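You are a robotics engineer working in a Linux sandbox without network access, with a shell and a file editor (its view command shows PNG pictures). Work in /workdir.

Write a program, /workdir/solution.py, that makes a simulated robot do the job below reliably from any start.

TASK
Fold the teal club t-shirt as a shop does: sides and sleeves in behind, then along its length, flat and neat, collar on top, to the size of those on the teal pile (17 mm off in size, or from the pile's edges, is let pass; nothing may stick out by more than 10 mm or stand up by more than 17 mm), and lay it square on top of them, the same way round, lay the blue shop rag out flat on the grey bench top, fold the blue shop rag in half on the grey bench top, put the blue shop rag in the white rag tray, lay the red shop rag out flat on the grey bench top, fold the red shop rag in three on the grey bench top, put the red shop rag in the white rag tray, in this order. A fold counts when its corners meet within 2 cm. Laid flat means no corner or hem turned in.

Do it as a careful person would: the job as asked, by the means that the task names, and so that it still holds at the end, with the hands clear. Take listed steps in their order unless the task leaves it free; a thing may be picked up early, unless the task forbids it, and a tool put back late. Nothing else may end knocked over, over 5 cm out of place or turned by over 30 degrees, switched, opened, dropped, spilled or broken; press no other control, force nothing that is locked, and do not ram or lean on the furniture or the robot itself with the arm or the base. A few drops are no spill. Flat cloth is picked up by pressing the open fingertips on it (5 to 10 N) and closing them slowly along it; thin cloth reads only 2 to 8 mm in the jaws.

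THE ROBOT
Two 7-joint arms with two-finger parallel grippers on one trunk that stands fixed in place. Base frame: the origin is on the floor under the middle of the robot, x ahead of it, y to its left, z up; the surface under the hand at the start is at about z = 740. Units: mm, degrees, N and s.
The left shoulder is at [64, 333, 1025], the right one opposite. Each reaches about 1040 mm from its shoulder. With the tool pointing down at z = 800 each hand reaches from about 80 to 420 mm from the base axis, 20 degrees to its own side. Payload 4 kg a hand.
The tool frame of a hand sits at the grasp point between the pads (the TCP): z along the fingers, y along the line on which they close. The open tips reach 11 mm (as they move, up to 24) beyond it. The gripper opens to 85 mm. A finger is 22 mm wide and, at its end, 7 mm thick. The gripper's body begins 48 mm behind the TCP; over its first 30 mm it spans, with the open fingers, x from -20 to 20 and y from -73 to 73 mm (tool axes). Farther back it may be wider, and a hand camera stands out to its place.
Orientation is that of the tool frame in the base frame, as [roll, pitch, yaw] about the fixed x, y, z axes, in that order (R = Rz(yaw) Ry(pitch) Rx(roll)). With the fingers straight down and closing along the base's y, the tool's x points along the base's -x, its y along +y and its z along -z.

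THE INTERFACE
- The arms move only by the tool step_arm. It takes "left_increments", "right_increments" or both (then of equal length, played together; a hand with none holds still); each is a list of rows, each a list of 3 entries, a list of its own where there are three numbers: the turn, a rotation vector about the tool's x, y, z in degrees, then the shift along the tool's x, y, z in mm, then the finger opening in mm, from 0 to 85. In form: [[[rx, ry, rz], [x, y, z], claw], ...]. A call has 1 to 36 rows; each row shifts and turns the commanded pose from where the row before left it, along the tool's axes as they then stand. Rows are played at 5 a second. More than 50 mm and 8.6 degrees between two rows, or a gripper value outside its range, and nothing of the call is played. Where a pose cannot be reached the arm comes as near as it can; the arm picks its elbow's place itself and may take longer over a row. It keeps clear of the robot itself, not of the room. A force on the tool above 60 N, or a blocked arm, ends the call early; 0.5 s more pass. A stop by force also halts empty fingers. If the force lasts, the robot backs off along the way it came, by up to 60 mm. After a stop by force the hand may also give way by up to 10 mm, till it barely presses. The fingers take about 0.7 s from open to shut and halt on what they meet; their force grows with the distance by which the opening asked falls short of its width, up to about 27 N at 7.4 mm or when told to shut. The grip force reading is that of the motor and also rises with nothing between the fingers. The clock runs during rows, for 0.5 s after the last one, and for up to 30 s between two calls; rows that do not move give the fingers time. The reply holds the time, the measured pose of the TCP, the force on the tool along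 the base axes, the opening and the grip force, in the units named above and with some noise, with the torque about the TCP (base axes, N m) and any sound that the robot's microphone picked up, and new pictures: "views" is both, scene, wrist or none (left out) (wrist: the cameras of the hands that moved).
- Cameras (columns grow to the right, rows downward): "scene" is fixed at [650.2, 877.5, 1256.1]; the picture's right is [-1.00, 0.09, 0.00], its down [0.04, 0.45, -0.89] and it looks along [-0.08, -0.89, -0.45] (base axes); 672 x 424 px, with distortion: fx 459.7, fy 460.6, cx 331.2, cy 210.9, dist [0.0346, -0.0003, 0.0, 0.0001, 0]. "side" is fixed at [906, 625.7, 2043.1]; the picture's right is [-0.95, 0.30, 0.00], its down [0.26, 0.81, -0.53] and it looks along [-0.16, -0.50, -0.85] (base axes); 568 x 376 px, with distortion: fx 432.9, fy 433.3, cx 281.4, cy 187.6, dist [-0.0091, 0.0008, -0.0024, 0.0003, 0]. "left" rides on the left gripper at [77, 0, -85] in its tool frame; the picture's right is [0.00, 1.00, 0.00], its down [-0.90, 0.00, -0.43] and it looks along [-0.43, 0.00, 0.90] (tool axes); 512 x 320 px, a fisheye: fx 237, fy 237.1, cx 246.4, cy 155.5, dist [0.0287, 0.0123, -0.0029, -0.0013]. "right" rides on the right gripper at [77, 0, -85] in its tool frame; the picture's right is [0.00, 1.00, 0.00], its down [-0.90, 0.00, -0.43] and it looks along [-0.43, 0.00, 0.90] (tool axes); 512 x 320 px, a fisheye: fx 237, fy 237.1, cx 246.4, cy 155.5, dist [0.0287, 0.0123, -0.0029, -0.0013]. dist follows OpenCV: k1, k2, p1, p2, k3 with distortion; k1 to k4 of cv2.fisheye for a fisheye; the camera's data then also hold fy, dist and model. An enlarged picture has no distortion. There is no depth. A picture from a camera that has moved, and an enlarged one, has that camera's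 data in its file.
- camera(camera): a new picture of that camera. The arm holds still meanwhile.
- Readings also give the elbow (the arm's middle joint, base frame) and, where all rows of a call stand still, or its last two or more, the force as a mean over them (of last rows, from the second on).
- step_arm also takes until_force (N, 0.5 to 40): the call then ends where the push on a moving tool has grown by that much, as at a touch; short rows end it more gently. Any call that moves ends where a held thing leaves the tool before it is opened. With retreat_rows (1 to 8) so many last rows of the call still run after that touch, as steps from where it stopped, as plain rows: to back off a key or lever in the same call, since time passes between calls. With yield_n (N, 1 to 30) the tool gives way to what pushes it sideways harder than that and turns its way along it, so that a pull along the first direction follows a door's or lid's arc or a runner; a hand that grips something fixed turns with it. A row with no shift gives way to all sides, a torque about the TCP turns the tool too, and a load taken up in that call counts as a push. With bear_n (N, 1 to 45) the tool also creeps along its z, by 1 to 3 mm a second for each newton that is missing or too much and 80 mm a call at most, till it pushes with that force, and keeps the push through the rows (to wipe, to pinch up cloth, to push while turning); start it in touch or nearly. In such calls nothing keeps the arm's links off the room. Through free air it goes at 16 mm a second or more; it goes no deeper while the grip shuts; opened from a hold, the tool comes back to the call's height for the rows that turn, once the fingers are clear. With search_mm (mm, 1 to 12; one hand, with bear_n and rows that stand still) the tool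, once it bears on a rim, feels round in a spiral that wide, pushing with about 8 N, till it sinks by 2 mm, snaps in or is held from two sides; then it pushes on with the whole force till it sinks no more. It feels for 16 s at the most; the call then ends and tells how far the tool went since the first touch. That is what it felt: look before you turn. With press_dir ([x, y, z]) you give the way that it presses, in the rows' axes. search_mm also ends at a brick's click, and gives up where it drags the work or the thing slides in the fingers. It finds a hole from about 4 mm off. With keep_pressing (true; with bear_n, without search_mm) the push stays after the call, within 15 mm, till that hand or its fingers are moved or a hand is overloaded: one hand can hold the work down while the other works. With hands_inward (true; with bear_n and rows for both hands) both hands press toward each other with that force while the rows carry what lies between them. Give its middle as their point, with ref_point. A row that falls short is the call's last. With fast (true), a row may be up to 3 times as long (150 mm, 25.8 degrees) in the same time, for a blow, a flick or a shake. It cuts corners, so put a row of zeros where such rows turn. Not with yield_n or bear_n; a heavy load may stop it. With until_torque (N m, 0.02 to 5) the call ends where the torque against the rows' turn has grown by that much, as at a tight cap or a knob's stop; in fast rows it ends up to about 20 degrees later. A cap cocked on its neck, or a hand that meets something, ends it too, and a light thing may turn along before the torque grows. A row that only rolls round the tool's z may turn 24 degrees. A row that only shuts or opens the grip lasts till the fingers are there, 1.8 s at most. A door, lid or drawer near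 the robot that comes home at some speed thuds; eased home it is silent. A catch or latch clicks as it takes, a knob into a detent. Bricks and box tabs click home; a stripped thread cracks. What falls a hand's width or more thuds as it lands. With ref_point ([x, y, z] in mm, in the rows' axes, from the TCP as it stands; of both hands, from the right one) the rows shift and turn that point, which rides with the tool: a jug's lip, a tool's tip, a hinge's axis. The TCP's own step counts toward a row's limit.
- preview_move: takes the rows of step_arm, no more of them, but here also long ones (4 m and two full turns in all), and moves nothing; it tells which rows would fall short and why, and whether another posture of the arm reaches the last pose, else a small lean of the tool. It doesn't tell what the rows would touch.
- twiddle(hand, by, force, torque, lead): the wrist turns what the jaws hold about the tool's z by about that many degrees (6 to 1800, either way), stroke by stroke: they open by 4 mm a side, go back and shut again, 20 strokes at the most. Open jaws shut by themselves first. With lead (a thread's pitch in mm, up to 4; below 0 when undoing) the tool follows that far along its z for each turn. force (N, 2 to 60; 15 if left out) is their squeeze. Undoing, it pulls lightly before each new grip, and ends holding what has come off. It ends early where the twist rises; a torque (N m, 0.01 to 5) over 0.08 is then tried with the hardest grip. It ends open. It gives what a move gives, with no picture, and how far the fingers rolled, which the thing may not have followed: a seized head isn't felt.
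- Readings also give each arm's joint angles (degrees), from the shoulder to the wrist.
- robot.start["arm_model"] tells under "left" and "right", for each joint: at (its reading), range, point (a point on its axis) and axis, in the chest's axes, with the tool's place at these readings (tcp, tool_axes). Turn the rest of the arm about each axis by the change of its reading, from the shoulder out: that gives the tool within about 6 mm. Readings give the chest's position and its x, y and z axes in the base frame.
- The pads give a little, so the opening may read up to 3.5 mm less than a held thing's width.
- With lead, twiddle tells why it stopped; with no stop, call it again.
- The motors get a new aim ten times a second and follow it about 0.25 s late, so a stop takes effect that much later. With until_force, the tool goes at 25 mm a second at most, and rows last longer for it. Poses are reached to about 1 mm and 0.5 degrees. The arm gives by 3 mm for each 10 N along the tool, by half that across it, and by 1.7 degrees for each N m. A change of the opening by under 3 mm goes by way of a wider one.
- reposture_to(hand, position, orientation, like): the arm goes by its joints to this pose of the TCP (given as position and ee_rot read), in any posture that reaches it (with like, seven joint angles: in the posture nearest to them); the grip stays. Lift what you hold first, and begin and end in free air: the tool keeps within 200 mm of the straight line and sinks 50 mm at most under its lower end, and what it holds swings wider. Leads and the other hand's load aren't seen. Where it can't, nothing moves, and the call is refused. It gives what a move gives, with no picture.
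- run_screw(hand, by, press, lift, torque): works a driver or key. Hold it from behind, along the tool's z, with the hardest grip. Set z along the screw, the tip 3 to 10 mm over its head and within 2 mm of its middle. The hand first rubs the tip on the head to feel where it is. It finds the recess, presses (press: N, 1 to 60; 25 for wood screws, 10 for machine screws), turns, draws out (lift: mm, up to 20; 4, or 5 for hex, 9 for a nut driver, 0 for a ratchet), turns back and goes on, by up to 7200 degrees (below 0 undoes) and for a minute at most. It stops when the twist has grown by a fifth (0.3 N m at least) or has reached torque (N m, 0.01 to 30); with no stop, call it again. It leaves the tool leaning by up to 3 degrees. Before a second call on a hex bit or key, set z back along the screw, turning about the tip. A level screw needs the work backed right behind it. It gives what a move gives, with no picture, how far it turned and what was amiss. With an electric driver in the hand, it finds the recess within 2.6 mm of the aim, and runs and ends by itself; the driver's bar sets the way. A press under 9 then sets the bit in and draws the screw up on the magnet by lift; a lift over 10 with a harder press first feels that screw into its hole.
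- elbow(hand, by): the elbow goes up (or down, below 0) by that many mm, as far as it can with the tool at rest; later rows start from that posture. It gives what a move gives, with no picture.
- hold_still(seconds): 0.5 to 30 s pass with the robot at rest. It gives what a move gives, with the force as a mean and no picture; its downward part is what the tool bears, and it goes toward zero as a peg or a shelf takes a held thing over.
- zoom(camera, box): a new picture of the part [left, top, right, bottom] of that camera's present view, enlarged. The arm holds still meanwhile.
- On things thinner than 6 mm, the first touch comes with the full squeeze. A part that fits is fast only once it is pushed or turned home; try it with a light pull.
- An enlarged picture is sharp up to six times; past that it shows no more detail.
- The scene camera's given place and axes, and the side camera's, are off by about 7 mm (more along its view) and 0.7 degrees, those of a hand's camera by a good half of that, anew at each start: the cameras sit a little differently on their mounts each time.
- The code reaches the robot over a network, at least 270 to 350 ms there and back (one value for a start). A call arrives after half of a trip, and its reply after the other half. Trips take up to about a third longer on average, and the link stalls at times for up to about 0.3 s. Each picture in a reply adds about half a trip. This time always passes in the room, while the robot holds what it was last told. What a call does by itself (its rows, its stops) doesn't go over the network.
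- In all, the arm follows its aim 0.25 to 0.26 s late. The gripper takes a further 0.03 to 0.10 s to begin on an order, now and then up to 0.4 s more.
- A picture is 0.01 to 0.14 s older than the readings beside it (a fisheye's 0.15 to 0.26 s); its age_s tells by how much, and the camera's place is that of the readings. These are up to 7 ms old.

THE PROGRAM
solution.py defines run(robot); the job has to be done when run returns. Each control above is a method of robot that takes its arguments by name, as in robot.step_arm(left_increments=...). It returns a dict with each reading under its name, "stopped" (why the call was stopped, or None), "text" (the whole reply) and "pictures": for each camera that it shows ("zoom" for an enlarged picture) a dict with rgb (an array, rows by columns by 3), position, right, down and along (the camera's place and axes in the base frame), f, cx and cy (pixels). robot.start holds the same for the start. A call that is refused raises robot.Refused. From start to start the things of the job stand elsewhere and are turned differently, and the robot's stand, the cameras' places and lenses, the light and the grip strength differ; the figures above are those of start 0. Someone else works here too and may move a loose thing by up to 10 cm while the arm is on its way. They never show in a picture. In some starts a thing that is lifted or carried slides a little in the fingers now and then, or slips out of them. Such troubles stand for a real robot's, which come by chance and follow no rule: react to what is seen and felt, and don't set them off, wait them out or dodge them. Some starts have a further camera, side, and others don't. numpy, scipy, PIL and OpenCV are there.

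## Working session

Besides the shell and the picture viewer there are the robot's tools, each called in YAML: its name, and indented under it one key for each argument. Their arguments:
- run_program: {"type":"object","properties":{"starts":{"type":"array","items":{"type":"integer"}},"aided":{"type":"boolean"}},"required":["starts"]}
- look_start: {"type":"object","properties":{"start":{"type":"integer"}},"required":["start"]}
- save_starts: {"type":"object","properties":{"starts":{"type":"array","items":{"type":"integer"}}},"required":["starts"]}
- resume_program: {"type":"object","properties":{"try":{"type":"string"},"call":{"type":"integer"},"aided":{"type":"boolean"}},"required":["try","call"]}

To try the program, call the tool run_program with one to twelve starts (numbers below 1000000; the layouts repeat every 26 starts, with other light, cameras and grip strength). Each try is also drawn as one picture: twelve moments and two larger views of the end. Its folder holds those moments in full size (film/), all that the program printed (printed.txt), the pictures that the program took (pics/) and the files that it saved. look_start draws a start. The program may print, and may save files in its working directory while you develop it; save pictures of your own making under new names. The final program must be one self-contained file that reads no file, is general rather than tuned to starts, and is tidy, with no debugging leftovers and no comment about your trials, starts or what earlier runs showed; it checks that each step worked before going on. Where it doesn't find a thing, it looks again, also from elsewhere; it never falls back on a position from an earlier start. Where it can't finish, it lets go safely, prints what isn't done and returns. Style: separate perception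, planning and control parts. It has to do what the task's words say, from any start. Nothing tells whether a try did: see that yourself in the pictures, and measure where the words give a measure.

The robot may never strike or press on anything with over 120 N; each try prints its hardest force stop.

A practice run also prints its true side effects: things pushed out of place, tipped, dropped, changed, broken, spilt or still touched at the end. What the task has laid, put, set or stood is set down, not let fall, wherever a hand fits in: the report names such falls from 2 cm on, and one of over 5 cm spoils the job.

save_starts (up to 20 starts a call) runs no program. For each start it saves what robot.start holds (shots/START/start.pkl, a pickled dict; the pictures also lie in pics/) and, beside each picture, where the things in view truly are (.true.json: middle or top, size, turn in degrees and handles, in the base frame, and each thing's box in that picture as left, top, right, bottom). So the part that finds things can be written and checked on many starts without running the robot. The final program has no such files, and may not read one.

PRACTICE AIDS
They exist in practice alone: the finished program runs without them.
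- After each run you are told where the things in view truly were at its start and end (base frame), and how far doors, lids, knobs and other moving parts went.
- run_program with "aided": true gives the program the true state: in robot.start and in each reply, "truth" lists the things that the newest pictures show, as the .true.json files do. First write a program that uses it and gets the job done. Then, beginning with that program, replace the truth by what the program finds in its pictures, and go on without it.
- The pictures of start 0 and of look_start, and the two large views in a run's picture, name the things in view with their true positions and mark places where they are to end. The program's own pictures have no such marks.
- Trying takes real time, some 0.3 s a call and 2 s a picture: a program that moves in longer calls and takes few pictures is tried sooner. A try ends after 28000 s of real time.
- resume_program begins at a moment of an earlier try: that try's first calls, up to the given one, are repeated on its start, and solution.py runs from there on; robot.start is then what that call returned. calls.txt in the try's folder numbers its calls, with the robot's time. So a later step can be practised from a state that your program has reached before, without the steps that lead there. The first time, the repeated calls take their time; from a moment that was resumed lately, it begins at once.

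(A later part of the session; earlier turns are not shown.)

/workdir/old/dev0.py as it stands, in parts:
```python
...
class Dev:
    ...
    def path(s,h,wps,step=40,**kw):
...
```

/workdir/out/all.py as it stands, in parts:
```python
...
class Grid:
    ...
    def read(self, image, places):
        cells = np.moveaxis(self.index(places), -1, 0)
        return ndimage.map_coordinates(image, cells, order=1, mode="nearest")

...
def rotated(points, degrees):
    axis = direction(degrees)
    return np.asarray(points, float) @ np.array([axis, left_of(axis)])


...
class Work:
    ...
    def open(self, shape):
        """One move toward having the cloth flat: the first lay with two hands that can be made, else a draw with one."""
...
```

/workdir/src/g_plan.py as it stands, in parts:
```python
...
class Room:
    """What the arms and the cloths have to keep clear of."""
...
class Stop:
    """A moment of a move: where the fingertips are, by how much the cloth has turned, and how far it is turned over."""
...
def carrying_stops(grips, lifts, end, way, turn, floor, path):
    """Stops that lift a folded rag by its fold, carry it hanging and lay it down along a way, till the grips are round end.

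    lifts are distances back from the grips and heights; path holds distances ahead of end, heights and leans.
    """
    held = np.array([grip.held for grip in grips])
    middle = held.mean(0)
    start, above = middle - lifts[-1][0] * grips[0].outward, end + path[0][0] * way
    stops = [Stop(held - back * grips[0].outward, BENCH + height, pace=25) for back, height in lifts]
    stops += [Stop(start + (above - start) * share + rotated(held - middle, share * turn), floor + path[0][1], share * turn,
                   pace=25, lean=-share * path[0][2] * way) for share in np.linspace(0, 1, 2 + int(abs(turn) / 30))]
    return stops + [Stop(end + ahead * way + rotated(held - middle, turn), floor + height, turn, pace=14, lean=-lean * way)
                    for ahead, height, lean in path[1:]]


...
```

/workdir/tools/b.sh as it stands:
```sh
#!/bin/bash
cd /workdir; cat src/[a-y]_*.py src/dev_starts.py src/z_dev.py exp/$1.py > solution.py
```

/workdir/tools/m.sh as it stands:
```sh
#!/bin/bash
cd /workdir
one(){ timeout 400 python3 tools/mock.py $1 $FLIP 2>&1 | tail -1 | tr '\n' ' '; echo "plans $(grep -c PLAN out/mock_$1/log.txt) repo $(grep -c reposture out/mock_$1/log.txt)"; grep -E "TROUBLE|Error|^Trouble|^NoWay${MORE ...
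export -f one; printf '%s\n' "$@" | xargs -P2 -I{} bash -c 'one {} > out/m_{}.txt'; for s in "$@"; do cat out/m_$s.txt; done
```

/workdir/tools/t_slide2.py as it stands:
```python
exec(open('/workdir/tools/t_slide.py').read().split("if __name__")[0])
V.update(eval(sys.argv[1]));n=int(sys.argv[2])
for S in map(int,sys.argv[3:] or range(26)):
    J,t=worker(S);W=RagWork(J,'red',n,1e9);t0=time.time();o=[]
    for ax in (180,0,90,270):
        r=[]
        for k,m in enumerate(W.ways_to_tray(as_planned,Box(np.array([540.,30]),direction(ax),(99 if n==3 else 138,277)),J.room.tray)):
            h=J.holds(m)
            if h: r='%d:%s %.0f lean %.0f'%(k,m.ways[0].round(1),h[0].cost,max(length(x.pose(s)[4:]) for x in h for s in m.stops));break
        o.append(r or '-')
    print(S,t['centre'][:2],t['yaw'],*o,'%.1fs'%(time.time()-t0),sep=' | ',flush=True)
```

View /workdir/out/d.png

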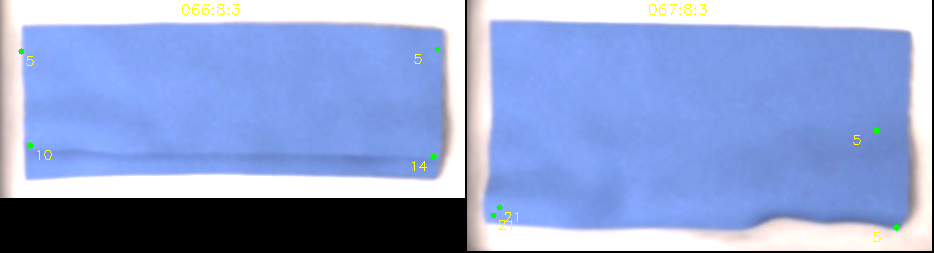

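View /workdir/runs/067_start8/film.png

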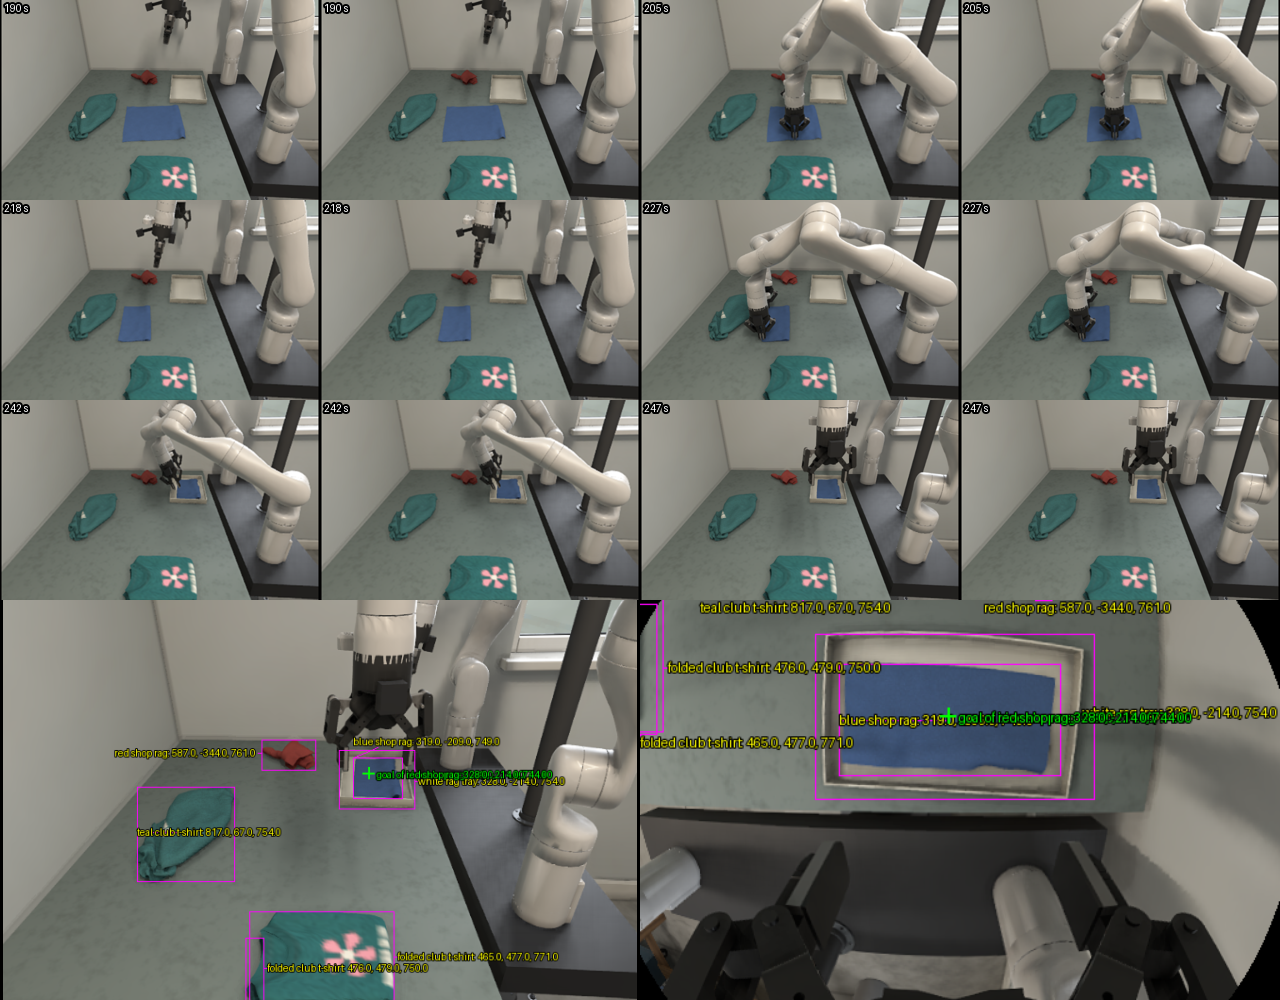

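```bash
cd /workdir; python3 - <<'E'
import re
p='src/z_dev.py';s=open(p).read()
s=re.sub(r"HALF=.*\n","HALF=(((37,70),(93,137)),50,((-159,179,20),(-159,128,20),(-129,115,20),(-84,85,20),(-45,45,24),(0,8,24)))\n",s,count=1)
open(p,'w').write(s)
E
sed -i 's/for ax in (180,0,90,270)/for ax in (180,)/' tools/t_slide2.py; cat > exp/spec.txt <<'E'
dict(n=2,reps=1,tray=1,film=1)
dict(n=2,reps=2,tray=1,film=2)
E
echo 0 > exp/count; tools/b.sh e26; (python3 tools/t_slide2.py "{}" 2 0 1 2 3 4 5 > out/a2.txt & python3 tools/t_slide2.py "{}" 2 7 8 13 14 17 20 22 23 25 > out/a3.txt; wait); cat out/a2.txt out/a3.txt
```

```text
0 | [341.0, -432.0] | -89.0 | 0:[1. 0.] 26 lean 24 | 0.1s
1 | [335.0, -296.0] | -86.0 | 0:[1.  0.1] 10 lean 24 | 0.1s
2 | [324.0, -340.0] | -93.0 | 4:[ 1.  -0.1] 14 lean 24 | 3.1s
3 | [334.0, -434.0] | -95.0 | 4:[ 1.  -0.1] 26 lean 24 | 3.2s
4 | [316.0, -294.0] | -92.0 | 0:[ 1. -0.] 8 lean 24 | 0.1s
5 | [321.0, -431.0] | -89.0 | 0:[1. 0.] 26 lean 24 | 0.1s
7 | [320.0, -361.0] | -90.0 | 0:[1. 0.] 18 lean 24 | 0.1s
8 | [328.0, -214.0] | 87.0 | 0:[ 1.  -0.1] 1 lean 24 | 0.1s
13 | [335.0, -355.0] | 86.0 | 0:[ 1.  -0.1] 17 lean 24 | 0.1s
14 | [413.0, -166.0] | 15.0 | 0:[ 0.3 -1. ] 17 lean 24 | 0.1s
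17 | [313.0, -314.0] | -93.0 | - | 4.6s
20 | [334.0, -432.0] | -85.0 | 0:[1.  0.1] 27 lean 24 | 0.1s
22 | [314.0, -374.0] | -91.0 | 0:[ 1. -0.] 20 lean 24 | 0.1s
23 | [322.0, -311.0] | -87.0 | 0:[1.  0.1] 11 lean 24 | 0.1s
25 | [331.0, -310.0] | -81.0 | 0:[1.  0.2] 12 lean 24 | 0.1s
```

resume_program:
  try: "026_start8"
  call: 72
  aided: true

```text
start 8: the program ran to its end; ended at 250 s after 22 calls; force stops 0; side effects: none; picture: runs/068_start8/film.png
truly, at the start (base frame, mm): teal club t-shirt middle [430.0, 137.0, 772.0], its own corners (two of the hem, then the upper outer ends) [[428.0, 216.0, 741.0], [434.0, 144.0, 741.0], [330.0, 91.0, 741.0], [509.0, 189.0, 741.0]], the middle of its top edge [405.0, 54.0, 745.0], 21% lying open; blue shop rag middle [636.0, 497.0, 765.0], its own corners [[679.0, 426.0, 741.0], [665.0, 538.0, 741.0], [529.0, 528.0, 786.0], [575.0, 391.0, 750.0]], 27% lying open; grey bench top top [610.0, 90.0, 740.0], turned -90.0 degrees; white rag tray top [328.0, -214.0, 744.0], turned 87.0 degrees; red shop rag middle [587.0, -344.0, 761.0], its own corners [[575.0, -344.0, 741.0], [520.0, -306.0, 761.0], [517.0, -348.0, 768.0], [706.0, -402.0, 752.0]], 22% lying open; white rag tray middle [328.0, -214.0, 754.0], turned 87.0 degrees
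truly, at the end (base frame, mm): teal club t-shirt middle [817.0, 67.0, 754.0], its own corners (two of the hem, then the upper outer ends) [[801.0, 102.0, 748.0], [759.0, -142.0, 742.0], [823.0, -85.0, 757.0], [853.0, 268.0, 741.0]], the middle of its top edge [896.0, 40.0, 742.0], 40% lying open; blue shop rag middle [316.0, -210.0, 746.0], its own corners [[262.0, -66.0, 745.0], [264.0, -71.0, 747.0], [246.0, -345.0, 749.0], [246.0, -344.0, 745.0]], 52% lying open; grey bench top top [610.0, 90.0, 740.0], turned -90.0 degrees; white rag tray top [328.0, -214.0, 744.0], turned 87.0 degrees; red shop rag middle [587.0, -344.0, 761.0], its own corners [[575.0, -344.0, 741.0], [520.0, -306.0, 761.0], [517.0, -348.0, 768.0], [706.0, -402.0, 752.0]], 22% lying open; white rag tray middle [328.0, -214.0, 754.0], turned 87.0 degrees; folded club t-shirt middle [465.0, 477.0, 771.0], turned -90.0 degrees; folded club t-shirt middle [476.0, 479.0, 750.0], turned -93.0 degrees
{'n': 2, 'reps': 1, 'tray': 1, 'film': 1}
fold [3.6 2.8] [137.4 277. ] 219.8
T 0 [5.4 1. ] [136.  277.1] off [ 8.5 -0.7] h 14.0 248.9 [[2.9, 3.2], [2.9, 3.2]]
```

```bash
cd /workdir; python3 - <<'E'
p='src/g_plan.py';s=open(p).read()
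s=s.replace("""    return stops + [Stop(end + ahead * way + rotated(held - middle, turn), floor + height, turn, pace=14, lean=-lean * way)
                    for ahead, height, lean in path[1:]]""","""    return stops + [Stop(np.maximum(end + ahead * way + rotated(held - middle, turn), (Room.NEAR + 6, -math.inf)), floor + height, turn,
                         pace=14, lean=-lean * way) for ahead, height, lean in path[1:]]""")
open(p,'w').write(s)
E
tools/b.sh e24; python3 tools/t_slide2.py "{}" 2 17 22; ls runs | sed 's/_start.*//' | uniq -c | awk '$1>1' | tr '\n' ';'; cat tools/mock.py; cat tools/sum.sh
```

```text
17 | [313.0, -314.0] | -93.0 | 0:[ 1.  -0.1] 11 lean 24 | 0.1s
22 | [314.0, -374.0] | -91.0 | 0:[ 1. -0.] 20 lean 24 | 0.1s
      3 005;      8 006;      4 007;     12 008;     12 009;      4 010;     12 011;     12 019;     12 020;     12 021;     12 022;     12 023;     12 026;     12 043;"""Kinematic mock with origami cloth: python3 tools/mock.py start (runs solution.py in out/mock_START)"""
import sys,os,pickle,inspect,time,numpy as np,cv2
from scipy.spatial.transform import Rotation as Ro
S=int(sys.argv[1]);src=open(os.environ.get('SOL','/workdir/solution.py')).read()
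os.makedirs(f'/workdir/out/mock_{S}',exist_ok=True);os.chdir(f'/workdir/out/mock_{S}');os.system('rm -f *')
G={};exec(compile(src,'/workdir/solution.py','exec'),G);globals().update({k:v for k,v in G.items() if k not in('S','src','run','os','D')})
T=pickle.load(open('/workdir/out/layouts.pkl','rb'))[S];off=T['grey bench top_top']['top'][1]+10
PILES={0:(369,433,-77),1:(505,532,-82),3:(452,399,-98),5:(407,396,-95),7:(379,468,-62),8:(465,477,-90),9:(390,484,-85),11:(406,486,-119),14:(421,488,-90),15:(498,536,-94),16:(464,480,-77),19:(406,483,-107)}
rng=np.random.default_rng(S);p=PILES.get(S,(rng.uniform(370,500),390+off+rng.uniform(0,45),rng.uniform(-119,-62)))
pile=Box(p[:2],direction(p[2]+90),(217,179));t=T['white rag tray'];tray=Box(t['centre'][:2],direction(t['yaw']),(330,200))
COL=dict(teal=(70,110,113),blue=(72,90,135),red=(180,78,75))
class Cloth:
    def __init__(s,c):
        P=SHIRT if c=='teal' else RAG;g=Grid.around(P,3,1.5);s.m=g.points(g.fill(P));s.c=c;s.z=742
        s.p=np.array(T[NAMES[c]]['centre'][:2])+rotated(s.m-s.m.mean(0),40+S*0)*0.42;s.up=np.ones(len(s.m),bool);s.lay=np.zeros(len(s.m))
        s.pink=(np.linalg.norm(s.m-(150,0),axis=1)<36)&(c=='teal')
C={c:Cloth(c) for c in COL};TG=Grid((0,-900),(1200,1000),2.)
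noise=cv2.GaussianBlur(rng.normal(0,1,TG.shape).astype(np.float32),(0,0),2.5)*25
def layers():
    P=TG.places();im=np.dstack([120+noise]*3);im[(P[...,1]<-630+off)|(P[...,1]>610+off)|(P[...,0]>1020)]=(170,150,140);im[P[...,0]<200]=40
    out=[(740,im,None)];im2=np.zeros_like(im);m2=TG.fill(tray.outline());im2[m2]=(180,168,163);out.append((768,im2,m2))
    im3=np.zeros_like(im);m3=TG.fill(pile.outline());im3[m3]=COL['teal'];im3[np.linalg.norm(P-pile.at(-43,0),axis=-1)<33]=(220,150,168);out.append((780,im3,m3))
    for c in C.values():
        im=np.zeros(TG.shape+(3,),np.float32);m=np.zeros(TG.shape,bool);o=np.argsort(c.lay,kind='stable');i=np.clip(np.round(TG.index(c.p[o])).astype(int),0,np.array(TG.shape)-1)
        im[i[:,0],i[:,1]]=np.where((c.pink&c.up)[o,None],(220,150,168),COL[c.c]);m[i[:,0],i[:,1]]=1
        h=ndimage.binary_closing(m,iterations=2)&~m;im[h]=COL[c.c];out.append((c.z,im,m|h))
    return out
class Robot:
    class Refused(Exception): pass
    def __init__(s):
        s.start=pickle.load(open(f'/workdir/shots/{S}/start.pkl','rb'));s.arm={h:Arm(s.start['arm_model'][h],np.array(s.start['chest position'])) for h in HANDS}
        s.q={h:np.array(s.start[h+'_joint angles'],float) for h in HANDS};s.w=dict.fromkeys(HANDS,85.);s.t=0;s.held={};s.tex=None
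        s.pic=s.start['pictures']['left']
    def fk(s,h): return s.arm[h].forward(s.q[h])[:2]
    def tip(s,h): p,A=s.fk(h);return p+A[:,2]*24
    def reply(s,**k):
        r=dict(t=round(s.t,1),stopped=None,text='',pictures={})
        for h in HANDS:
            p,A=s.fk(h);r.update({h+'_position':p.round(1).tolist(),h+'_ee_rot':Ro.from_matrix(A).as_euler('xyz',True).tolist(),h+'_joint angles':s.q[h].tolist(),h+'_force':[0,0,0],h+'_width':3. if h in s.held else s.w[h],h+'_gripper_force':0})
        r.update(k);return r
    def step_arm(s,left_increments=None,right_increments=None,bear_n=None,until_force=None,**k):
        R={h:r for h,r in zip(HANDS,(left_increments,right_increments)) if r};n=len(next(iter(R.values())));assert n<=36
        cmd={h:list(s.fk(h)) for h in R};s.t+=1.0+(2 if bear_n else 0)
        for i in range(n):
            s.t+=0.2
            for h in R:
                rv,sh,w=R[h][i];assert length(rv)<=8.6*(3 if k.get('fast') else 1) and length(sh)<=50*(3 if k.get('fast') else 1) and 0<=w<=85,(rv,sh,w)
                cmd[h][0]=cmd[h][0]+cmd[h][1]@sh;cmd[h][1]=cmd[h][1]@Ro.from_rotvec(rv,degrees=True).as_matrix()
                pose=s.arm[h].pose_of(cmd[h][0],Ro.from_matrix(cmd[h][1]).as_euler('xyz',True),s.q[h]);q=s.arm[h].solve(s.q[h],pose,20)
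                if q is None: print('SHORT',h,pose);return s.reply()
                s.q[h]=q
                if w<1 and s.w[h]>=1 and bear_n:
                    tp=s.tip(h)[:2];c=min(C.values(),key=lambda c:np.linalg.norm(c.p-tp,axis=1).min());d=np.linalg.norm(c.p-tp,axis=1)
                    if d.min()<12: j=(d-0.01*c.lay).argmin();s.held[h]=dict(c=c,j=j,p0=tp,path=[])
                if h in s.held: s.held[h]['path'].append(s.tip(h))
                s.w[h]=w
            if s.held and all(s.w[h]>5 for h in s.held): s.drop()
            if until_force and len(s.held)==2:
                a,b=s.held.values()
                if length(s.tip('left')-s.tip('right'))>length(a['c'].m[a['j']]-b['c'].m[b['j']])+8: return s.reply(stopped='force')
        return s.reply()
    def drop(s):
        F={f.function:f.frame.f_locals for f in inspect.stack()};H=list(s.held.values());c=H[0]['c'];q=np.array([h['path'][-1][:2] for h in H]);s.held={};s.tex=None
        name=F['move']['name'] if 'move' in F else '';M=F['let_go']['move'] if 'let_go' in F else None;L=M and dict(outward=M.ways[0],grips=M.grips,result=M.result)
        if M is None: F={}
        def over(pt,n):
            d=(c.p-pt)@n;k=d<0;c.p[k]-=2*d[k,None]*n;c.up[k]^=True;c.lay[k]=2*c.lay.max()+1-c.lay[k]
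        if name.startswith('fold') and c.c!='teal':
            o=L['outward'];r=np.mean([g.spot for g in L['grips']],0)
            if F['do']['self'].layers==2: over(r,-o);c.p+=q.mean(0)-10*o-r
            else: over(r,o);over(r+91*o,o)
        elif name.startswith('fold'):
            e=np.mean([g.edge for g in L['grips']],0);g=q.mean(0)+L['outward']*L['grips'][0].spare;over((e+g)/2,unit(g-e))
        elif name.startswith(('put','turn')):
            pk=F['put_away'].get('packet') or F['put_away']['box'];fl=c.c=='teal' and name[0]=='p';l=pk.local(c.p)*(1,-1 if fl else 1);c.p=L['result'].centre+rotated(l,heading(L['result'].axis));c.z=750 if name[0]=='t' else 790 if c.c=='teal' else 749+5*(c.c=='red')
            if fl: c.up^=True;c.lay=c.lay.max()-c.lay
        elif 'draw_out' in F:
            c.z=742;a=heading(L['outward']);v=c.m-c.m[H[0]['j']];r=np.linalg.norm(v,axis=1);ph=np.radians(wrap(np.degrees(np.arctan2(v[:,1],v[:,0]))-heading(v.mean(0))));ph=ph*0.4 if c.c=='teal' else np.arcsin(np.sin(ph/0.33*np.pi/2))*0.33/(np.pi/2)
            c.p=q[0]+rotated(np.c_[-r*np.cos(ph),-r*np.sin(ph)],a)
        elif 'lay_out' in F and len(H)==2:
            a=direction(F['lay_out']['bearing']);m0,m1=c.m[H[0]['j']],c.m[H[1]['j']];e=unit(m1-m0);E=unit(q[1]-q[0]);u=(c.m-(m0+m1)/2)@e;v=(c.m-m0)@left_of(e)
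            small=min((v>0).mean(),(v<0).mean())<0.16;sg=np.sign(v.mean())*np.ones(len(v)) if small else np.where(v>0,1,-1)
            c.p=q.mean(0)+u[:,None]*E-(v*sg)[:,None]*a;c.up=(left_of(E)@(-a)*sg>0)^(len(sys.argv)>2);c.lay=(sg>0)*1.
        else: c.p=c.p+(q-np.array([h['p0'] for h in H])).mean(0)*0.3
    def reposture_to(s,hand,position,orientation,like): s.q[hand]=np.array(like);s.t+=3;return s.reply()
    def elbow(s,hand,by): print('ELBOW');return s.reply()
    def shoot(s,h,pic):
        p,A=s.fk(h);ax=CAMERA_AXES@A.T;pic=dict(pic,position=p+A@CAMERA_ON_TOOL,right=ax[0],down=ax[1],along=ax[2]);H,W=pic['rgb'].shape[:2]
        x,y=np.meshgrid((np.arange(W)-pic['cx'])/pic['f'],(np.arange(H)-pic['cy'])/pic['f']);r=np.hypot(x,y)+1e-9
        if pic.get('model')=='fisheye': th=np.linspace(0,1.4,200);th=np.interp(r,th*np.polyval([*pic['dist'][::-1],1],th**2),th)
        else: th=np.arctan(r)
        ray=np.dstack([x/r*np.sin(th),y/r*np.sin(th),np.cos(th)])@ax;s.tex=s.tex or layers()
        for z,im,m in s.tex:
            i=TG.index(pic['position'][:2]+ray[...,:2]*((z-pic['position'][2])/np.minimum(ray[...,2:],-1e-3)))[...,::-1].astype(np.float32)
            if m is None: out=cv2.remap(im,i,None,1,borderMode=1)
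            else: a=cv2.remap(m.astype(np.float32),i,None,1)[...,None];out=out*(1-a)+cv2.remap(im,i,None,1)
        pic['rgb']=out.clip(0,255).astype(np.uint8);return pic
    def camera(s,camera): s.t+=.5;return dict(text='',stopped=None,pictures={camera:s.shoot(camera,s.pic)})
    def zoom(s,camera,box):
        k=512/max(box[2]-box[0],box[3]-box[1])*0.8;s.t+=.5
        return dict(text='',stopped=None,pictures={'zoom':s.shoot(camera,dict(rgb=np.zeros((512,512,3)),f=237*k,cx=256-k*((box[0]+box[2])/2-246),cy=256-k*((box[1]+box[3])/2-155)))})
t0=time.time();r=Robot();G['run'](r);print('start',S,'sim %.0f s, real %.0f s'%(r.t,time.time()-t0))
#!/bin/bash
r=$1;shift;for s in "$@"; do echo -n "$s: "; f=/workdir/runs/${r}_start$s/log.txt; [ $r = m ] && f=/workdir/out/mock_$s/log.txt; grep -v '^  #' $f | awk '/^VAR/{printf "\n   %s\n     ",substr($0,5)} /^LOOK/{printf "%d:%d ",$2,$7/1000;k=""} /^FLAT True/{printf "FLAT "} /^KIND/{k=$2; if($2=="xx")k=k} /^PLAN/{printf "%s ",k?k:$2} /^AGAIN/{printf "+ "} /^TROUBLE/{printf "![%s] ",substr($0,9,46)} /^Traceback/{printf "CRASH "}'; echo; done
```

```bash
cd /workdir; tools/m.sh 11 13 17 25; tools/sum.sh m 11 13 17 25
```

```text
plans 18 repo 8
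TROUBLE the hands cannot put the t-shirt on the pile
start 13 sim 835 s, real 75 s plans 28 repo 20
TROUBLE the hands cannot get there
start 17 sim 798 s, real 65 s plans 28 repo 12
TROUBLE the hands cannot fold the hem up
plans 8 repo 4
11: 
   teal
     1:13 draw 2:32 3:25 draw 4:57 ends 5:98 shoulders 6:143 hem 7:143 fold 8:107 fold 9:75 fold 10:39 turn 11:40 turn 12:40 turn 13:40 ![the hands cannot put the t-shirt on the pile] 14:42 draw 15:57 draw 16:57 ends 17:98 shoulders 18:143 hem 19:143 shoulders 20:143 hem 21:143 
13: 
   teal
     1:13 draw 2:32 3:25 draw 4:57 ends 5:98 shoulders 6:143 shoulders 7:143 fold 8:107 fold 9:75 fold 10:38 put pat ![the hands cannot get there] 11:40 undo 12:57 ends 13:103 shoulders 14:143 fold 15:107 fold 16:75 fold 17:39 put pat 18:41 
   blue
     19:32 draw 20:35 slant 21:53 hem 22:73 FLAT fold 23:37 put 24:37 
   red
     25:13 draw 26:32 slant 27:51 hem 28:73 FLAT fold 29:25 put 30:25 
17: 
   teal
     1:13 draw 2:31 3:25 draw 4:57 ends 5:98 shoulders 6:143 fold 7:107 fold 8:75 ![the hands cannot fold the hem up] 9:76 third 10:104 third 11:103 draw 12:58 ends 13:91 third 14:91 third 15:143 shoulders 16:143 fold 17:107 fold 18:75 fold 19:39 put pat 20:41 
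   blue
     21:31 draw 22:35 slant 23:49 hem 24:74 FLAT fold 25:37 put 26:37 
   red
     27:13 draw 28:32 slant 29:47 hem 30:73 FLAT fold 31:25 put 32:25 
25: 
   teal
     1:25 draw 2:57 ends 3:99 shoulders 4:143 fold 5:107 fold 6:75 fold 7:38 turn 8:40 turn 9:40 
```

```bash
cd /workdir; tools/sum.sh 023 0 1 2 3 5 7 8 9 11 14 15 19 | cut -c1-400; python3 tools/t_pile.py 023 0 1 2 3 5 7 8 9 11 14 15 19; cat tools/t_pile.py
```

```text
0: 1:22 draw 2:21 
   side0 hem0 pile0 pat1 clear0 dw38
     3:30 draw 4:83 shoulders 5:136 hem 6:141 shoulders 7:147 fold 8:113 fold 9:76 pat 10:77 fold 11:40 put 12:41 pat 13:42 off 
   side2 hem1 pile1 pat0 clear0 dw38
     14:55 draw 15:55 ends 16:60 third 17:104 shoulders 18:98 third 19:100 third 20:105 draw 21:68 ends 22:85 shoulders 23:140 hem 24:133 shoulders 25:140 fold 26:111 fold 27:74 fold 28:39 put 29:41 pat 30:41 
1: 1:26 draw 2:26 
   side1 hem1 pile0 pat1 clear1 dw36
     3:30 draw 4:55 ends 5:101 shoulders + 6:130 third 7:144 shoulders 8:147 fold 9:108 fold 10:76 pat 11:77 fold 12:40 put 13:43 pat 14:43 
2: 1:22 draw 2:27 
   side2 hem2 pile0 pat1 clear0 dw38
     3:30 draw 4:74 ends 5:116 hem 6:145 fold 7:111 fold 8:75 pat 9:75 fold 10:38 put 11:41 pat 12:42 off 
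   side0 hem0 pile1 pat0 clear0 dw38
     13:39 draw 14:66 ends 15:106 shoulders 16:139 shoulders 17:143 fold 18:107 fold 19:78 fold ![an arm fell short] 
3: 1:20 draw 2:22 
   side3 hem0 pile1 pat1 clear1 dw38
     3:30 draw 4:55 ends 5:111 hem 6:141 shoulders 7:143 hem 8:142 shoulders 9:145 fold 10:112 fold 11:76 pat 12:76 fold 13:40 put 14:42 pat 15:42 
5: 1:22 draw 2:27 
   side0 hem1 pile1 pat0 clear0 dw36
     3:30 draw 4:89 shoulders 5:142 fold 6:108 fold 7:77 fold + 8:40 put 9:43 pat 10:43 off 
   side2 hem2 pile2 pat1 clear0 dw36
     11:42 draw 12:59 ends 13:104 shoulders 14:141 hem 15:139 shoulders 16:146 fold 17:112 fold 18:76 pat 19:76 fold 20:39 put 21:43 pat 22:44 
7: 1:22 draw 2:25 
   side1 hem2 pile1 pat0 clear1 dw38
     3:30 draw 4:68 ends 5:104 shoulders 6:142 fold 7:111 fold 8:73 fold 9:38 put 10:42 pat 11:42 off 
   side3 hem0 pile2 pat1 clear1 dw38
     12:58 draw 13:63 ends 14:49 draw 15:55 ends 16:65 third 17:100 third 18:102 draw 19:69 ends 20:89 hem 21:110 shoulders 22:80 third 23:99 third 24:99 draw 25:68 draw ![the t-shirt does not come to lie flat] 
8: 1:22 draw 2:28 
   side2 hem0 pile2 pat0 clear0 dw38
     3:30 draw 4:69 ends 5:108 hem 6:141 shoulders 7:145 fold 8:110 fold 9:76 fold 10:40 put 11:46 pat 12:46 off 
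   side0 hem1 pile3 pat1 clear0 dw38
     13:49 draw 14:58 ends 15:91 shoulders 16:142 fold 17:102 fold 18:76 pat 19:76 fold 20:43 put 21:46 pat 22:46 
9: 1:22 draw 2:32 
   side3 hem1 pile2 pat0 clear1 dw36
     3:30 draw 4:54 ends 5:97 shoulders 6:127 hem 7:139 shoulders 8:146 fold 9:109 fold 10:77 fold 11:42 put 12:46 pat 13:46 off 
   side1 hem2 pile3 pat1 clear1 dw36
     14:40 draw 15:60 ends 16:96 shoulders 17:137 shoulders 18:142 fold 19:109 fold 20:76 pat 21:76 fold 22:40 put ![an arm fell short] 
11: 1:22 draw 2:22 
   side0 hem2 pile2 pat1 clear0 dw38
     3:30 draw 4:76 ends 5:116 hem 6:141 shoulders 7:140 hem 8:140 shoulders 9:142 hem 10:139 shoulders 11:142 fold 12:98 fold 13:79 pat 14:79 fold ![an arm fell short] 
14: 1:21 draw 2:25 
   side1 hem0 pile3 pat1 clear1 dw38
     3:30 draw 4:52 ends 5:103 hem 6:131 shoulders 7:124 third + 8:134 shoulders 9:144 third 10:141 shoulders 11:146 third 12:140 shoulders 13:148 third 14:138 hem + 15:138 hem 16:142 shoulders ![the t-shirt does not come to lie flat] 
15: 1:21 draw 2:23 
   side2 hem1 pile3 pat1 clear0 dw36
     3:30 draw 4:62 ends 5:117 hem 6:136 shoulders 7:147 fold 8:110 fold 9:78 pat 10:78 fold 11:42 put 12:43 pat 13:43 off 
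   side0 hem2 pile0 pat0 clear0 dw36
     14:46 draw 15:62 ends 16:95 third 17:107 hem 18:139 shoulders 19:126 hem 20:141 shoulders 21:147 fold 22:105 fold 23:76 fold 24:42 put 25:46 pat 26:46 
19: 1:22 draw 2:25 
   side3 hem2 pile3 pat1 clear1 dw38
     3:30 draw 4:61 ends 5:95 shoulders 6:143 shoulders 7:143 ![the hands cannot fold the first side] 
   side1 hem0 pile0 pat0 clear1 dw38
     8:142 fold 9:104 fold 10:77 fold 11:41 put 12:42 pat 13:43 off 
   side0 hem1 pile1 pat1 clear1 dw38
     14:34 draw 15:59 ends 16:54 draw 17:73 ends 18:103 shoulders 19:140 shoulders 20:143 hem 21:142 shoulders 22:144 shoulders 23:143 hem ![the fingers are empty] 24:29 draw ![the fingers are empty] 25:30 draw 26:59 ends 27:101 third ![the t-shirt does not come to lie flat] 
0 side0 hem0 pile0 p packet [225. 190.] neck [108. -13.  11.] hem [66. 53. 27.] [ 75. -37.  26.] top 30.0 | seen [226. 206.] [-110.  -99.] [117. 107.] pile err [-10.  -9.]
0 side0 hem0 pile0 p packet  neck [110. -12.   9.] hem [72. 55. 26.] [ 76. -36.  25.] top 27.0 | seen [227. 203.] [-108.  -98.] [119. 105.] pile err [-10.  -9.]
0 side2 hem1 pile1 p packet [227. 182.] neck [108. -15.  10.] hem [57. 31. 34.] [ 62. -46.  24.] top 37.0 | seen [234. 194.] [-109.  -98.] [125.  96.] pile err [-11.  -9.]
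0 side2 hem1 pile1 p packet  neck [110. -16.   7.] hem [59. 31. 31.] [ 64. -46.  23.] top 33.0 | seen [238. 192.] [-112.  -98.] [125.  94.] pile err [-11.  -9.]
1 side1 hem1 pile0 p packet [222. 194.] neck [112.  17.   4.] hem [75. 96.  8.] [ 79. -76.  34.] top 34.0 | seen [233. 214.] [-117. -102.] [116. 112.] pile err [-1. -1.]
1 side1 hem1 pile0 p packet  neck [111.  19.   0.] hem [75. 97.  4.] [ 82. -77.  31.] top 34.0 | seen [232. 215.] [-117. -103.] [115. 112.] pile err [-1. -1.]
2 side2 hem2 pile0 p packet [219. 185.] neck [102. -11.  22.] hem [65. 38. 27.] [ 69. -55.  24.] top 37.0 | seen [228. 206.] [-109. -107.] [119. 100.] pile err [-7. -1.]
2 side2 hem2 pile0 p packet  neck [106. -11.  22.] hem [66. 37. 26.] [ 72. -54.  24.] top 32.0 | seen [232. 206.] [-108. -107.] [123.  98.] pile err [-7. -1.]
3 side3 hem0 pile1 p packet [230. 186.] neck [112.  10.   2.] hem [ 46. 103.  17.] [ 75. -34.  25.] top 34.0 | seen [233. 212.] [-108.  -99.] [126. 112.] pile err [-8.  1.]
3 side3 hem0 pile1 p packet  neck [111.   8.   1.] hem [ 48. 104.  11.] [ 77. -35.  25.] top 31.0 | seen [234. 211.] [-108. -100.] [126. 111.] pile err [-8.  1.]
5 side0 hem1 pile1 p packet [216. 199.] neck [113. -20.   2.] hem [66. 84. 25.] [ 72. -55.  22.] top 36.0 | seen [226. 213.] [-102. -105.] [124. 108.] pile err [-7.  1.]
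5 side0 hem1 pile1 p packet  neck [113. -19.  -2.] hem [66. 85. 22.] [ 71. -55.  22.] top 32.0 | seen [226. 212.] [-102. -105.] [124. 107.] pile err [-7.  1.]
5 side2 hem2 pile2 p packet [224. 187.] neck [106.  13.  20.] hem [36. 87. 26.] [ 51. -28.  26.] top 35.0 | seen [243. 202.] [-121.  -94.] [122. 108.] pile err [-6.  1.]
5 side2 hem2 pile2 p packet  neck [108.  13.  20.] hem [35. 88. 23.] [ 49. -27.  27.] top 32.0 | seen [247. 201.] [-124.  -92.] [123. 109.] pile err [-6.  1.]
7 side1 hem2 pile1 p packet [226. 182.] neck [114.  -1.   4.] hem [55. 46. 36.] [ 70. -84.  22.] top 38.0 | seen [231. 211.] [-107. -112.] [124.  99.] pile err [-5. -0.]
7 side1 hem2 pile1 p packet  neck [115.   0.   1.] hem [57. 49. 32.] [ 68. -86.  22.] top 34.0 | seen [234. 209.] [-108. -111.] [126.  98.] pile err [-5. -0.]
8 side2 hem0 pile2 p packet [226. 198.] neck [87. 23. 22.] hem [58. 98. -6.] [ 74. -82.  25.] top 33.0 | seen [234. 231.] [-119. -113.] [115. 119.] pile err [-9. -4.]
8 side2 hem0 pile2 p packet  neck [90. 22. 22.] hem [58. 98. -6.] [ 76. -85.  22.] top 29.0 | seen [238. 231.] [-120. -114.] [118. 118.] pile err [-9. -4.]
8 side0 hem1 pile3 p packet [232. 203.] neck [112.  19.  13.] hem [56. 44. 24.] [ 56. -83.  22.] top 34.0 | seen [241. 217.] [-115. -102.] [126. 115.] pile err [-8. -3.]
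8 side0 hem1 pile3 p packet  neck [112.  20.  12.] hem [58. 45. 24.] [ 59. -84.  22.] top 30.0 | seen [241. 216.] [-115. -101.] [126. 115.] pile err [-8. -3.]
9 side3 hem1 pile2 p packet [236. 194.] neck [101. -52.  22.] hem [ 41. 112.   5.] [ 37. -35.  29.] top 37.0 | seen [255. 214.] [-129. -107.] [126. 107.] pile err [-11.  -5.]
9 side3 hem1 pile2 p packet  neck [100. -47.  22.] hem [ 37. 115.  -4.] [ 38. -31.  27.] top 32.0 | seen [257. 216.] [-130. -106.] [127. 110.] pile err [-11.  -5.]
15 side2 hem1 pile3 p packet [231. 191.] neck [112.   6.  -1.] hem [64. 95. 20.] [ 65. -61.  22.] top 38.0 | seen [231. 206.] [-107. -104.] [124. 102.] pile err [-9. -1.]
15 side2 hem1 pile3 p packet  neck [111.   7.  -3.] hem [66. 98. 20.] [ 68. -61.  22.] top 36.0 | seen [231. 205.] [-106. -102.] [125. 103.] pile err [-9. -1.]
15 side0 hem2 pile0 p packet [234. 194.] neck [113.  14.  -7.] hem [ 32. 100.  -4.] [  47. -101.  -13.] top 31.0 | seen [239. 231.] [-121. -122.] [118. 109.] pile err [2. 5.]
15 side0 hem2 pile0 p packet  neck [114.  15.  -9.] hem [ 29. 100.  -4.] [  46. -101.  -13.] top 34.0 | seen [240. 231.] [-122. -122.] [118. 109.] pile err [2. 5.]
19 side1 hem0 pile0 p packet [234. 193.] neck [109.  37.   9.] hem [42. 91. 20.] [ 77. -78.  23.] top 39.0 | seen [232. 231.] [-102. -106.] [129. 125.] pile err [-7. -6.]
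19 side1 hem0 pile0 p packet  neck [110.  38.   5.] hem [42. 91. 19.] [ 77. -81.  22.] top 33.0 | seen [233. 233.] [-102. -109.] [131. 124.] pile err [-7. -6.]
import sys,re,ast,numpy as np
np.set_printoptions(precision=0,suppress=True,linewidth=200)
for s in sys.argv[2:]:
    L=open(f'runs/{sys.argv[1]}_start{s}/log.txt').read().split('\n');var='';seen=0;boxes=[]
    for i,l in enumerate(L):
        if l.startswith('VAR'): var=l[4:22];seen=0
        if l.startswith('BOX'): boxes.append(l)
        if l.startswith('PILE'):
            P=ast.literal_eval(l[5:]);p=max(P,key=lambda t:(t.get('middle') or t.get('centre'))[2]) if P else None
            if p is None: continue
            k=L[i-1];m=re.search(r'(\[\[.*\]\]) (\[.*\]) open \S+ top (\S+)',k)
            if not m: continue
            C=np.array(ast.literal_eval(m[1]));N=np.array(ast.literal_eval(m[2]));c=np.array(p.get('middle') or p.get('centre'));a=np.radians((p.get('turn') or p.get('yaw') or p.get('turned'))+90);R=np.array([[np.cos(a),-np.sin(a),0],[np.sin(a),np.cos(a),0],[0,0,1]])
            b=next(x for x in L[i:] if x.startswith('BOX'));v=[np.array([float(q) for q in g.split()]) for g in re.findall(r'\[([^\]]*)\]',b)]
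            prev=[np.array([float(q) for q in g.split()]) for g in re.findall(r'\[([^\]]*)\]',boxes[-1])]
            print(s,var,'packet',prev[1] if not seen else '','neck',(N-c)@R-(0,0,11),'hem',*((C[:2]-c)@R-(0,0,11)),'top',float(m[3])-782,'| seen',v[1],v[2],v[3],'pile err',(v[4]-c[:2])@R[:2,:2]);seen+=1
```

```bash
cd /workdir; grep -v '^  #' out/mock_11/log.txt | grep -E "LIES|PLAN|BOX" | cut -c1-330 | sed -n 1,30p; grep -v '^  #' out/mock_25/log.txt | grep -E "LIES|PLAN|BOX" | cut -c1-330; grep -B12 -A3 "cannot get there" out/mock_13/log.txt | cut -c1-220;  grep -B6 -A1 "cannot fold the hem" out/mock_17/log.txt | cut -c1-220; grep LIES out/mock_17/log.txt
```

```text
PLAN draw the blue rag out #12 l [710. 492.] [267.  -0.   0.] -> [800. 680.] [267.  19.   9.]
LIES 395:340,40,15 389:300,80,15 470:380,0,15 387:360,200,-45 385:300,180,-30 477:420,180,-45 inf:340,-20,30 inf:380,-60,45 inf:420,-100,45 364:440,220,-60 351:400,280,-60 292:500,320,-90 inf:420,-120,60 341:540,-140,90 666:480,-120,75
PLAN draw the teal t-shirt out #22 r [467.  -2.] [206.  -0.   0.] -> [460. 280.] [206.   3.   5.]
PLAN lay the teal t-shirt out #30 l [459. 280.] [201.   0.  -0.] -> [680. 296.] [193.   0.   0.] r [ 536. -208.] [183.  -0.   0.] -> [ 680. -176.] [174.   0.   0.]
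PLAN lay the teal t-shirt out #41 l [606. 296.] [206.   0.  -0.] -> [655. 239.] [156.   0.   0.] r [393.  43.] [254.   0.  -0.] -> [345. 239.] [204.   0.   0.]
PLAN lay the teal t-shirt out #54 l [ 657. -120.] [ 75.  -4. -15.] -> [733.  -2.] [105.   8.  -4.] r [ 344. -121.] [285.   8. -29.] -> [ 478. -149.] [315.  14.   8.]
PLAN fold the first side #65 l [658. 287.] [120.  -0.   0.] -> [432. 155.] [120.  26.  15.] r [738.  10.] [145.  12.  -9.] -> [625. -55.] [95. 26. 15.]
PLAN fold the second side #77 l [261.  54.] [122.   0.   0.] -> [459. 177.] [122. -25. -16.] r [ 466. -149.] [122.   0.   0.] -> [560. -90.] [122. -23. -15.]
BOX [496.8  95.1] 121.2 [418.6 179.8] [10.3  3.5]
PLAN fold the hem up #84 r [ 548. -117.] [211.  26.  16.] -> [357. 199.] [211.   6. -10.] l [662. -50.] [211.  -0.   0.] -> [468. 269.] [211. -21. -26.]
BOX [442.2 185.7] 121.3 [226.3 180.1] [1.1 2.1]
PLAN turn the t-shirt #94 l [554. 121.] [211.  -0.   0.] -> [603.  52.] [240.  -8. -14.] r [448.  57.] [211.  26.  16.] -> [541. -55.] [240.   8.  14.]
BOX [499.9  40.1] 150.0 [230.4 183.3] [1.  2.1]
PLAN turn the t-shirt #102 l [631.  36.] [240.  -0.   0.] -> [605.  31.] [240.   0.   0.] r [569. -71.] [60.  0.  0.] -> [543. -76.] [60.  0.  0.]
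BOX [500.   19.9] 149.9 [229.8 184.1] [1.3 1.9]
PLAN turn the t-shirt #110 l [631.  16.] [240.  -0.   0.] -> [605.  31.] [240.   0.   0.] r [569. -92.] [60.  0.  0.] -> [543. -77.] [60.  0.  0.]
BOX [500.1  19.2] 150.1 [230.6 183.3] [0.4 2.9]
PLAN draw the teal t-shirt out #121 r [ 556. -117.] [198.  -0.   0.] -> [460. 280.] [198.   3.   5.]
PLAN draw the teal t-shirt out #129 r [534. -86.] [197.  -0.   0.] -> [460. 280.] [197.   3.   5.]
PLAN lay the teal t-shirt out #137 l [461. 280.] [192.   0.  -0.] -> [680. 302.] [183.   0.   0.] r [ 539. -220.] [186.  -0.   0.] -> [ 680. -182.] [177.   0.   0.]
PLAN lay the teal t-shirt out #146 l [602. 290.] [26.  0.  0.] -> [385. -59.] [156.   0.   0.] r [392.  34.] [75.  0.  0.] -> [695. -59.] [204.   0.   0.]
PLAN lay the teal t-shirt out #155 r [384. 300.] [225.   0.  -0.] -> [393. 271.] [225.   0.   0.] l [697. 299.] [135.  -0.   0.] -> [687. 271.] [135.   0.   0.]
PLAN lay the teal t-shirt out #164 l [374. -90.] [156.   0.   0.] -> [447. 274.] [36.  0.  0.] r [705. -90.] [204.  -0.   0.] -> [292.   5.] [84.  0.  0.]
PLAN lay the teal t-shirt out #177 l [762.  98.] [105.   4. -14.] -> [733.  -2.] [75.  8. -4.] r [ 606. -174.] [195.  -0.   0.] -> [ 478. -149.] [165.   0.   0.]
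LIES 708:360,0,15 705:320,60,15 706:280,100,15 714:360,200,-45 652:320,160,-30 800:420,180,-45 inf:340,-20,30 inf:400,-80,45 inf:440,-120,45 679:420,220,-60 670:400,280,-60 682:500,260,-75 inf:420,-120,60 593:500,-120,90 653:560,-140,90 606:700,-80,150 637:700,0,165 573:700,60,180
PLAN draw the teal t-shirt out #12 r [312. 176.] [233.   0.  -0.] -> [460. 280.] [233.   3.   5.]
PLAN lay the teal t-shirt out #24 l [462. 280.] [189.   0.  -0.] -> [660. 295.] [168.   0.   0.] r [ 637. -180.] [205.  -0.   0.] -> [ 660. -175.] [184.   0.   0.]
PLAN lay the teal t-shirt out #33 l [583. 298.] [206.   0.  -0.] -> [619. 215.] [246.   0.   0.] r [372.  44.] [255.   0.  -0.] -> [619. -95.] [294.   0.   0.]
PLAN fold the first side #42 r [ 553. -173.] [180.   0.   0.] -> [555.  93.] [180.   9. -22.] l [274. -98.] [180.   0.   0.] -> [275.  32.] [180.  -2. -28.]
PLAN fold the second side #49 l [553. 288.] [181.   0.  -0.] -> [556.  57.] [181.  -0.  30.] r [275. 218.] [181.   0.  -0.] -> [276. 109.] [181.  -0.  30.]
BOX [470.5  66.5] 0.3 [417. 179.] [9.7 2.9]
PLAN fold the hem up #56 l [262. 132.] [270.   0.   0.] -> [629. 133.] [270. -19.  -4.] r [262.  -0.] [90.  0.  0.] -> [630.   1.] [ 90. -12.  10.]
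BOX [574.7  66. ] 0.5 [225.3 180. ] [0.7 0.8]
PLAN turn the t-shirt #66 r [462.   3.] [90.  0.  0.] -> [562. -44.] [180.   0.   0.] l [462. 127.] [ 90.   0. -30.] -> [438. -43.] [180.  32.  -0.]
BOX [500.  41.] 90.0 [230. 184.] [1.9 0.1]
PLAN turn the t-shirt #74 l [562. -74.] [180.   0.   0.] -> [598.  78.] [255.   0.   0.] r [438. -74.] [180.  30.  -0.] -> [566. -42.] [255.   8.  31.]
BOX [500.8  39.6] 164.9 [230.6 182.8] [0.7 1.8]
PLAN put the t-shirt on the pile #94 l [544. 110.] [256.  -0.   0.] -> [383. 512.] [287.  19.   4.] r [513. -10.] [76.  0.  0.] -> [419. 393.] [107.  25.  10.]
  #95 step_arm 27  t 261.2 l [532 113 770] F[0 0 0] w44.0 q[40 49 26] r [502  -8 770] F[0 0 0] w44.0 q[44 50 13] 
  #96 step_arm 11 {'bear_n': 7.0} t 266.4 l [533 113 765] F[0 0 0] w3.0 q[40 49 26] r [502  -8 765] F[0 0 0] w3.0 q[43 50 13] 
PINCHED 3.0 3.0
  #97 step_arm 36  t 274.6 l [ 578  572 1045] F[0 0 0] w3.0 q[-5 42 49] r [ 602  437 1046] F[0 0 0] w3.0 q[57 60  9] 
  #98 step_arm 25  t 280.6 l [375 511 816] F[0 0 0] w3.0 q[-18  25  24] r [408 389 815] F[0 0 0] w3.0 q[78 71 26] 
LAID 3.0 3.0
  #99 step_arm 7  t 283.0 l [347 502 872] F[0 0 0] w30.0 q[-89  24 -64] r [380 380 871] F[0 0 0] w30.0 q[81 64 27] 
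PLAN pat #99 l [413. 392.] [180.  -0.   0.] -> [558. 438.] [180.   0.   0.]
  #100 step_arm 12  t 286.4 l [347 502 890] F[0 0 0] w30.0 q[-96  24 -73] r [380 380 890] F[0 0 0] w30.0 q[102  96  52] 
  #101 step_arm 3  t 288.0 l [431 403 890] F[0 0 0] w30.0 q[-55  22 -56] r [395 251 890] F[0 0 0] w30.0 q[95 92 42] 
  #102 step_arm 6  t 290.2 l [ 390  400 1080] F[0 0 0] w30.0 q[-75  19 -84] 
TROUBLE the hands cannot get there
  #103 reposture_to 0  t 293.2 l [ 390  400 1080] F[0 0 0] w30.0 q[-12   4   0] 
  #104 reposture_to 0  t 296.2 r [ 389 -184 1043] F[0 0 0] w30.0 q[37  1 10] 
  #105 step_arm 7  t 298.6 l [ 390  400 1080] F[0 0 0] w85.0 q[-12   4   0] r [ 389   76 1043] F[0 0 0] w85.0 q[56 25  1] 
  #67 step_arm 7  t 180.5 l [531 157 831] F[0 0 0] w20.0 q[24 61 23] r [ 490 -124  832] F[0 0 0] w20.0 q[  6  61 -34] 
  #68 step_arm 16  t 184.7 l [ 336   73 1223] F[0 0 0] w85.0 q[90  5 47] r [ 390 -382 1080] F[0 0 0] w85.0 q[-42   5 -35] 
  #69 camera left  t 
  #70 zoom left  t 
LOOK 8 teal t 184.7 area 75643 views 2
BOX [491.7  69.6] 91.5 [417.5 180.3] [11.1  2.7]
TROUBLE the hands cannot fold the hem up
  #71 step_arm 7  t 188.1 l [ 410   74 1043] F[0 0 0] w85.0 q[79 15 49] r [ 390 -382 1080] F[0 0 0] w85.0 q[-42   5 -35] 
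LIES 269:340,20,15 254:300,60,15 387:340,120,0 242:360,180,-45 212:300,160,-30 285:340,240,-45 264:360,-80,45 215:320,-20,30 inf:420,-120,45 240:420,240,-60 165:500,300,-90 323:460,200,-60 inf:420,-120,60 193:520,-140,90 254:580,-160,90
```

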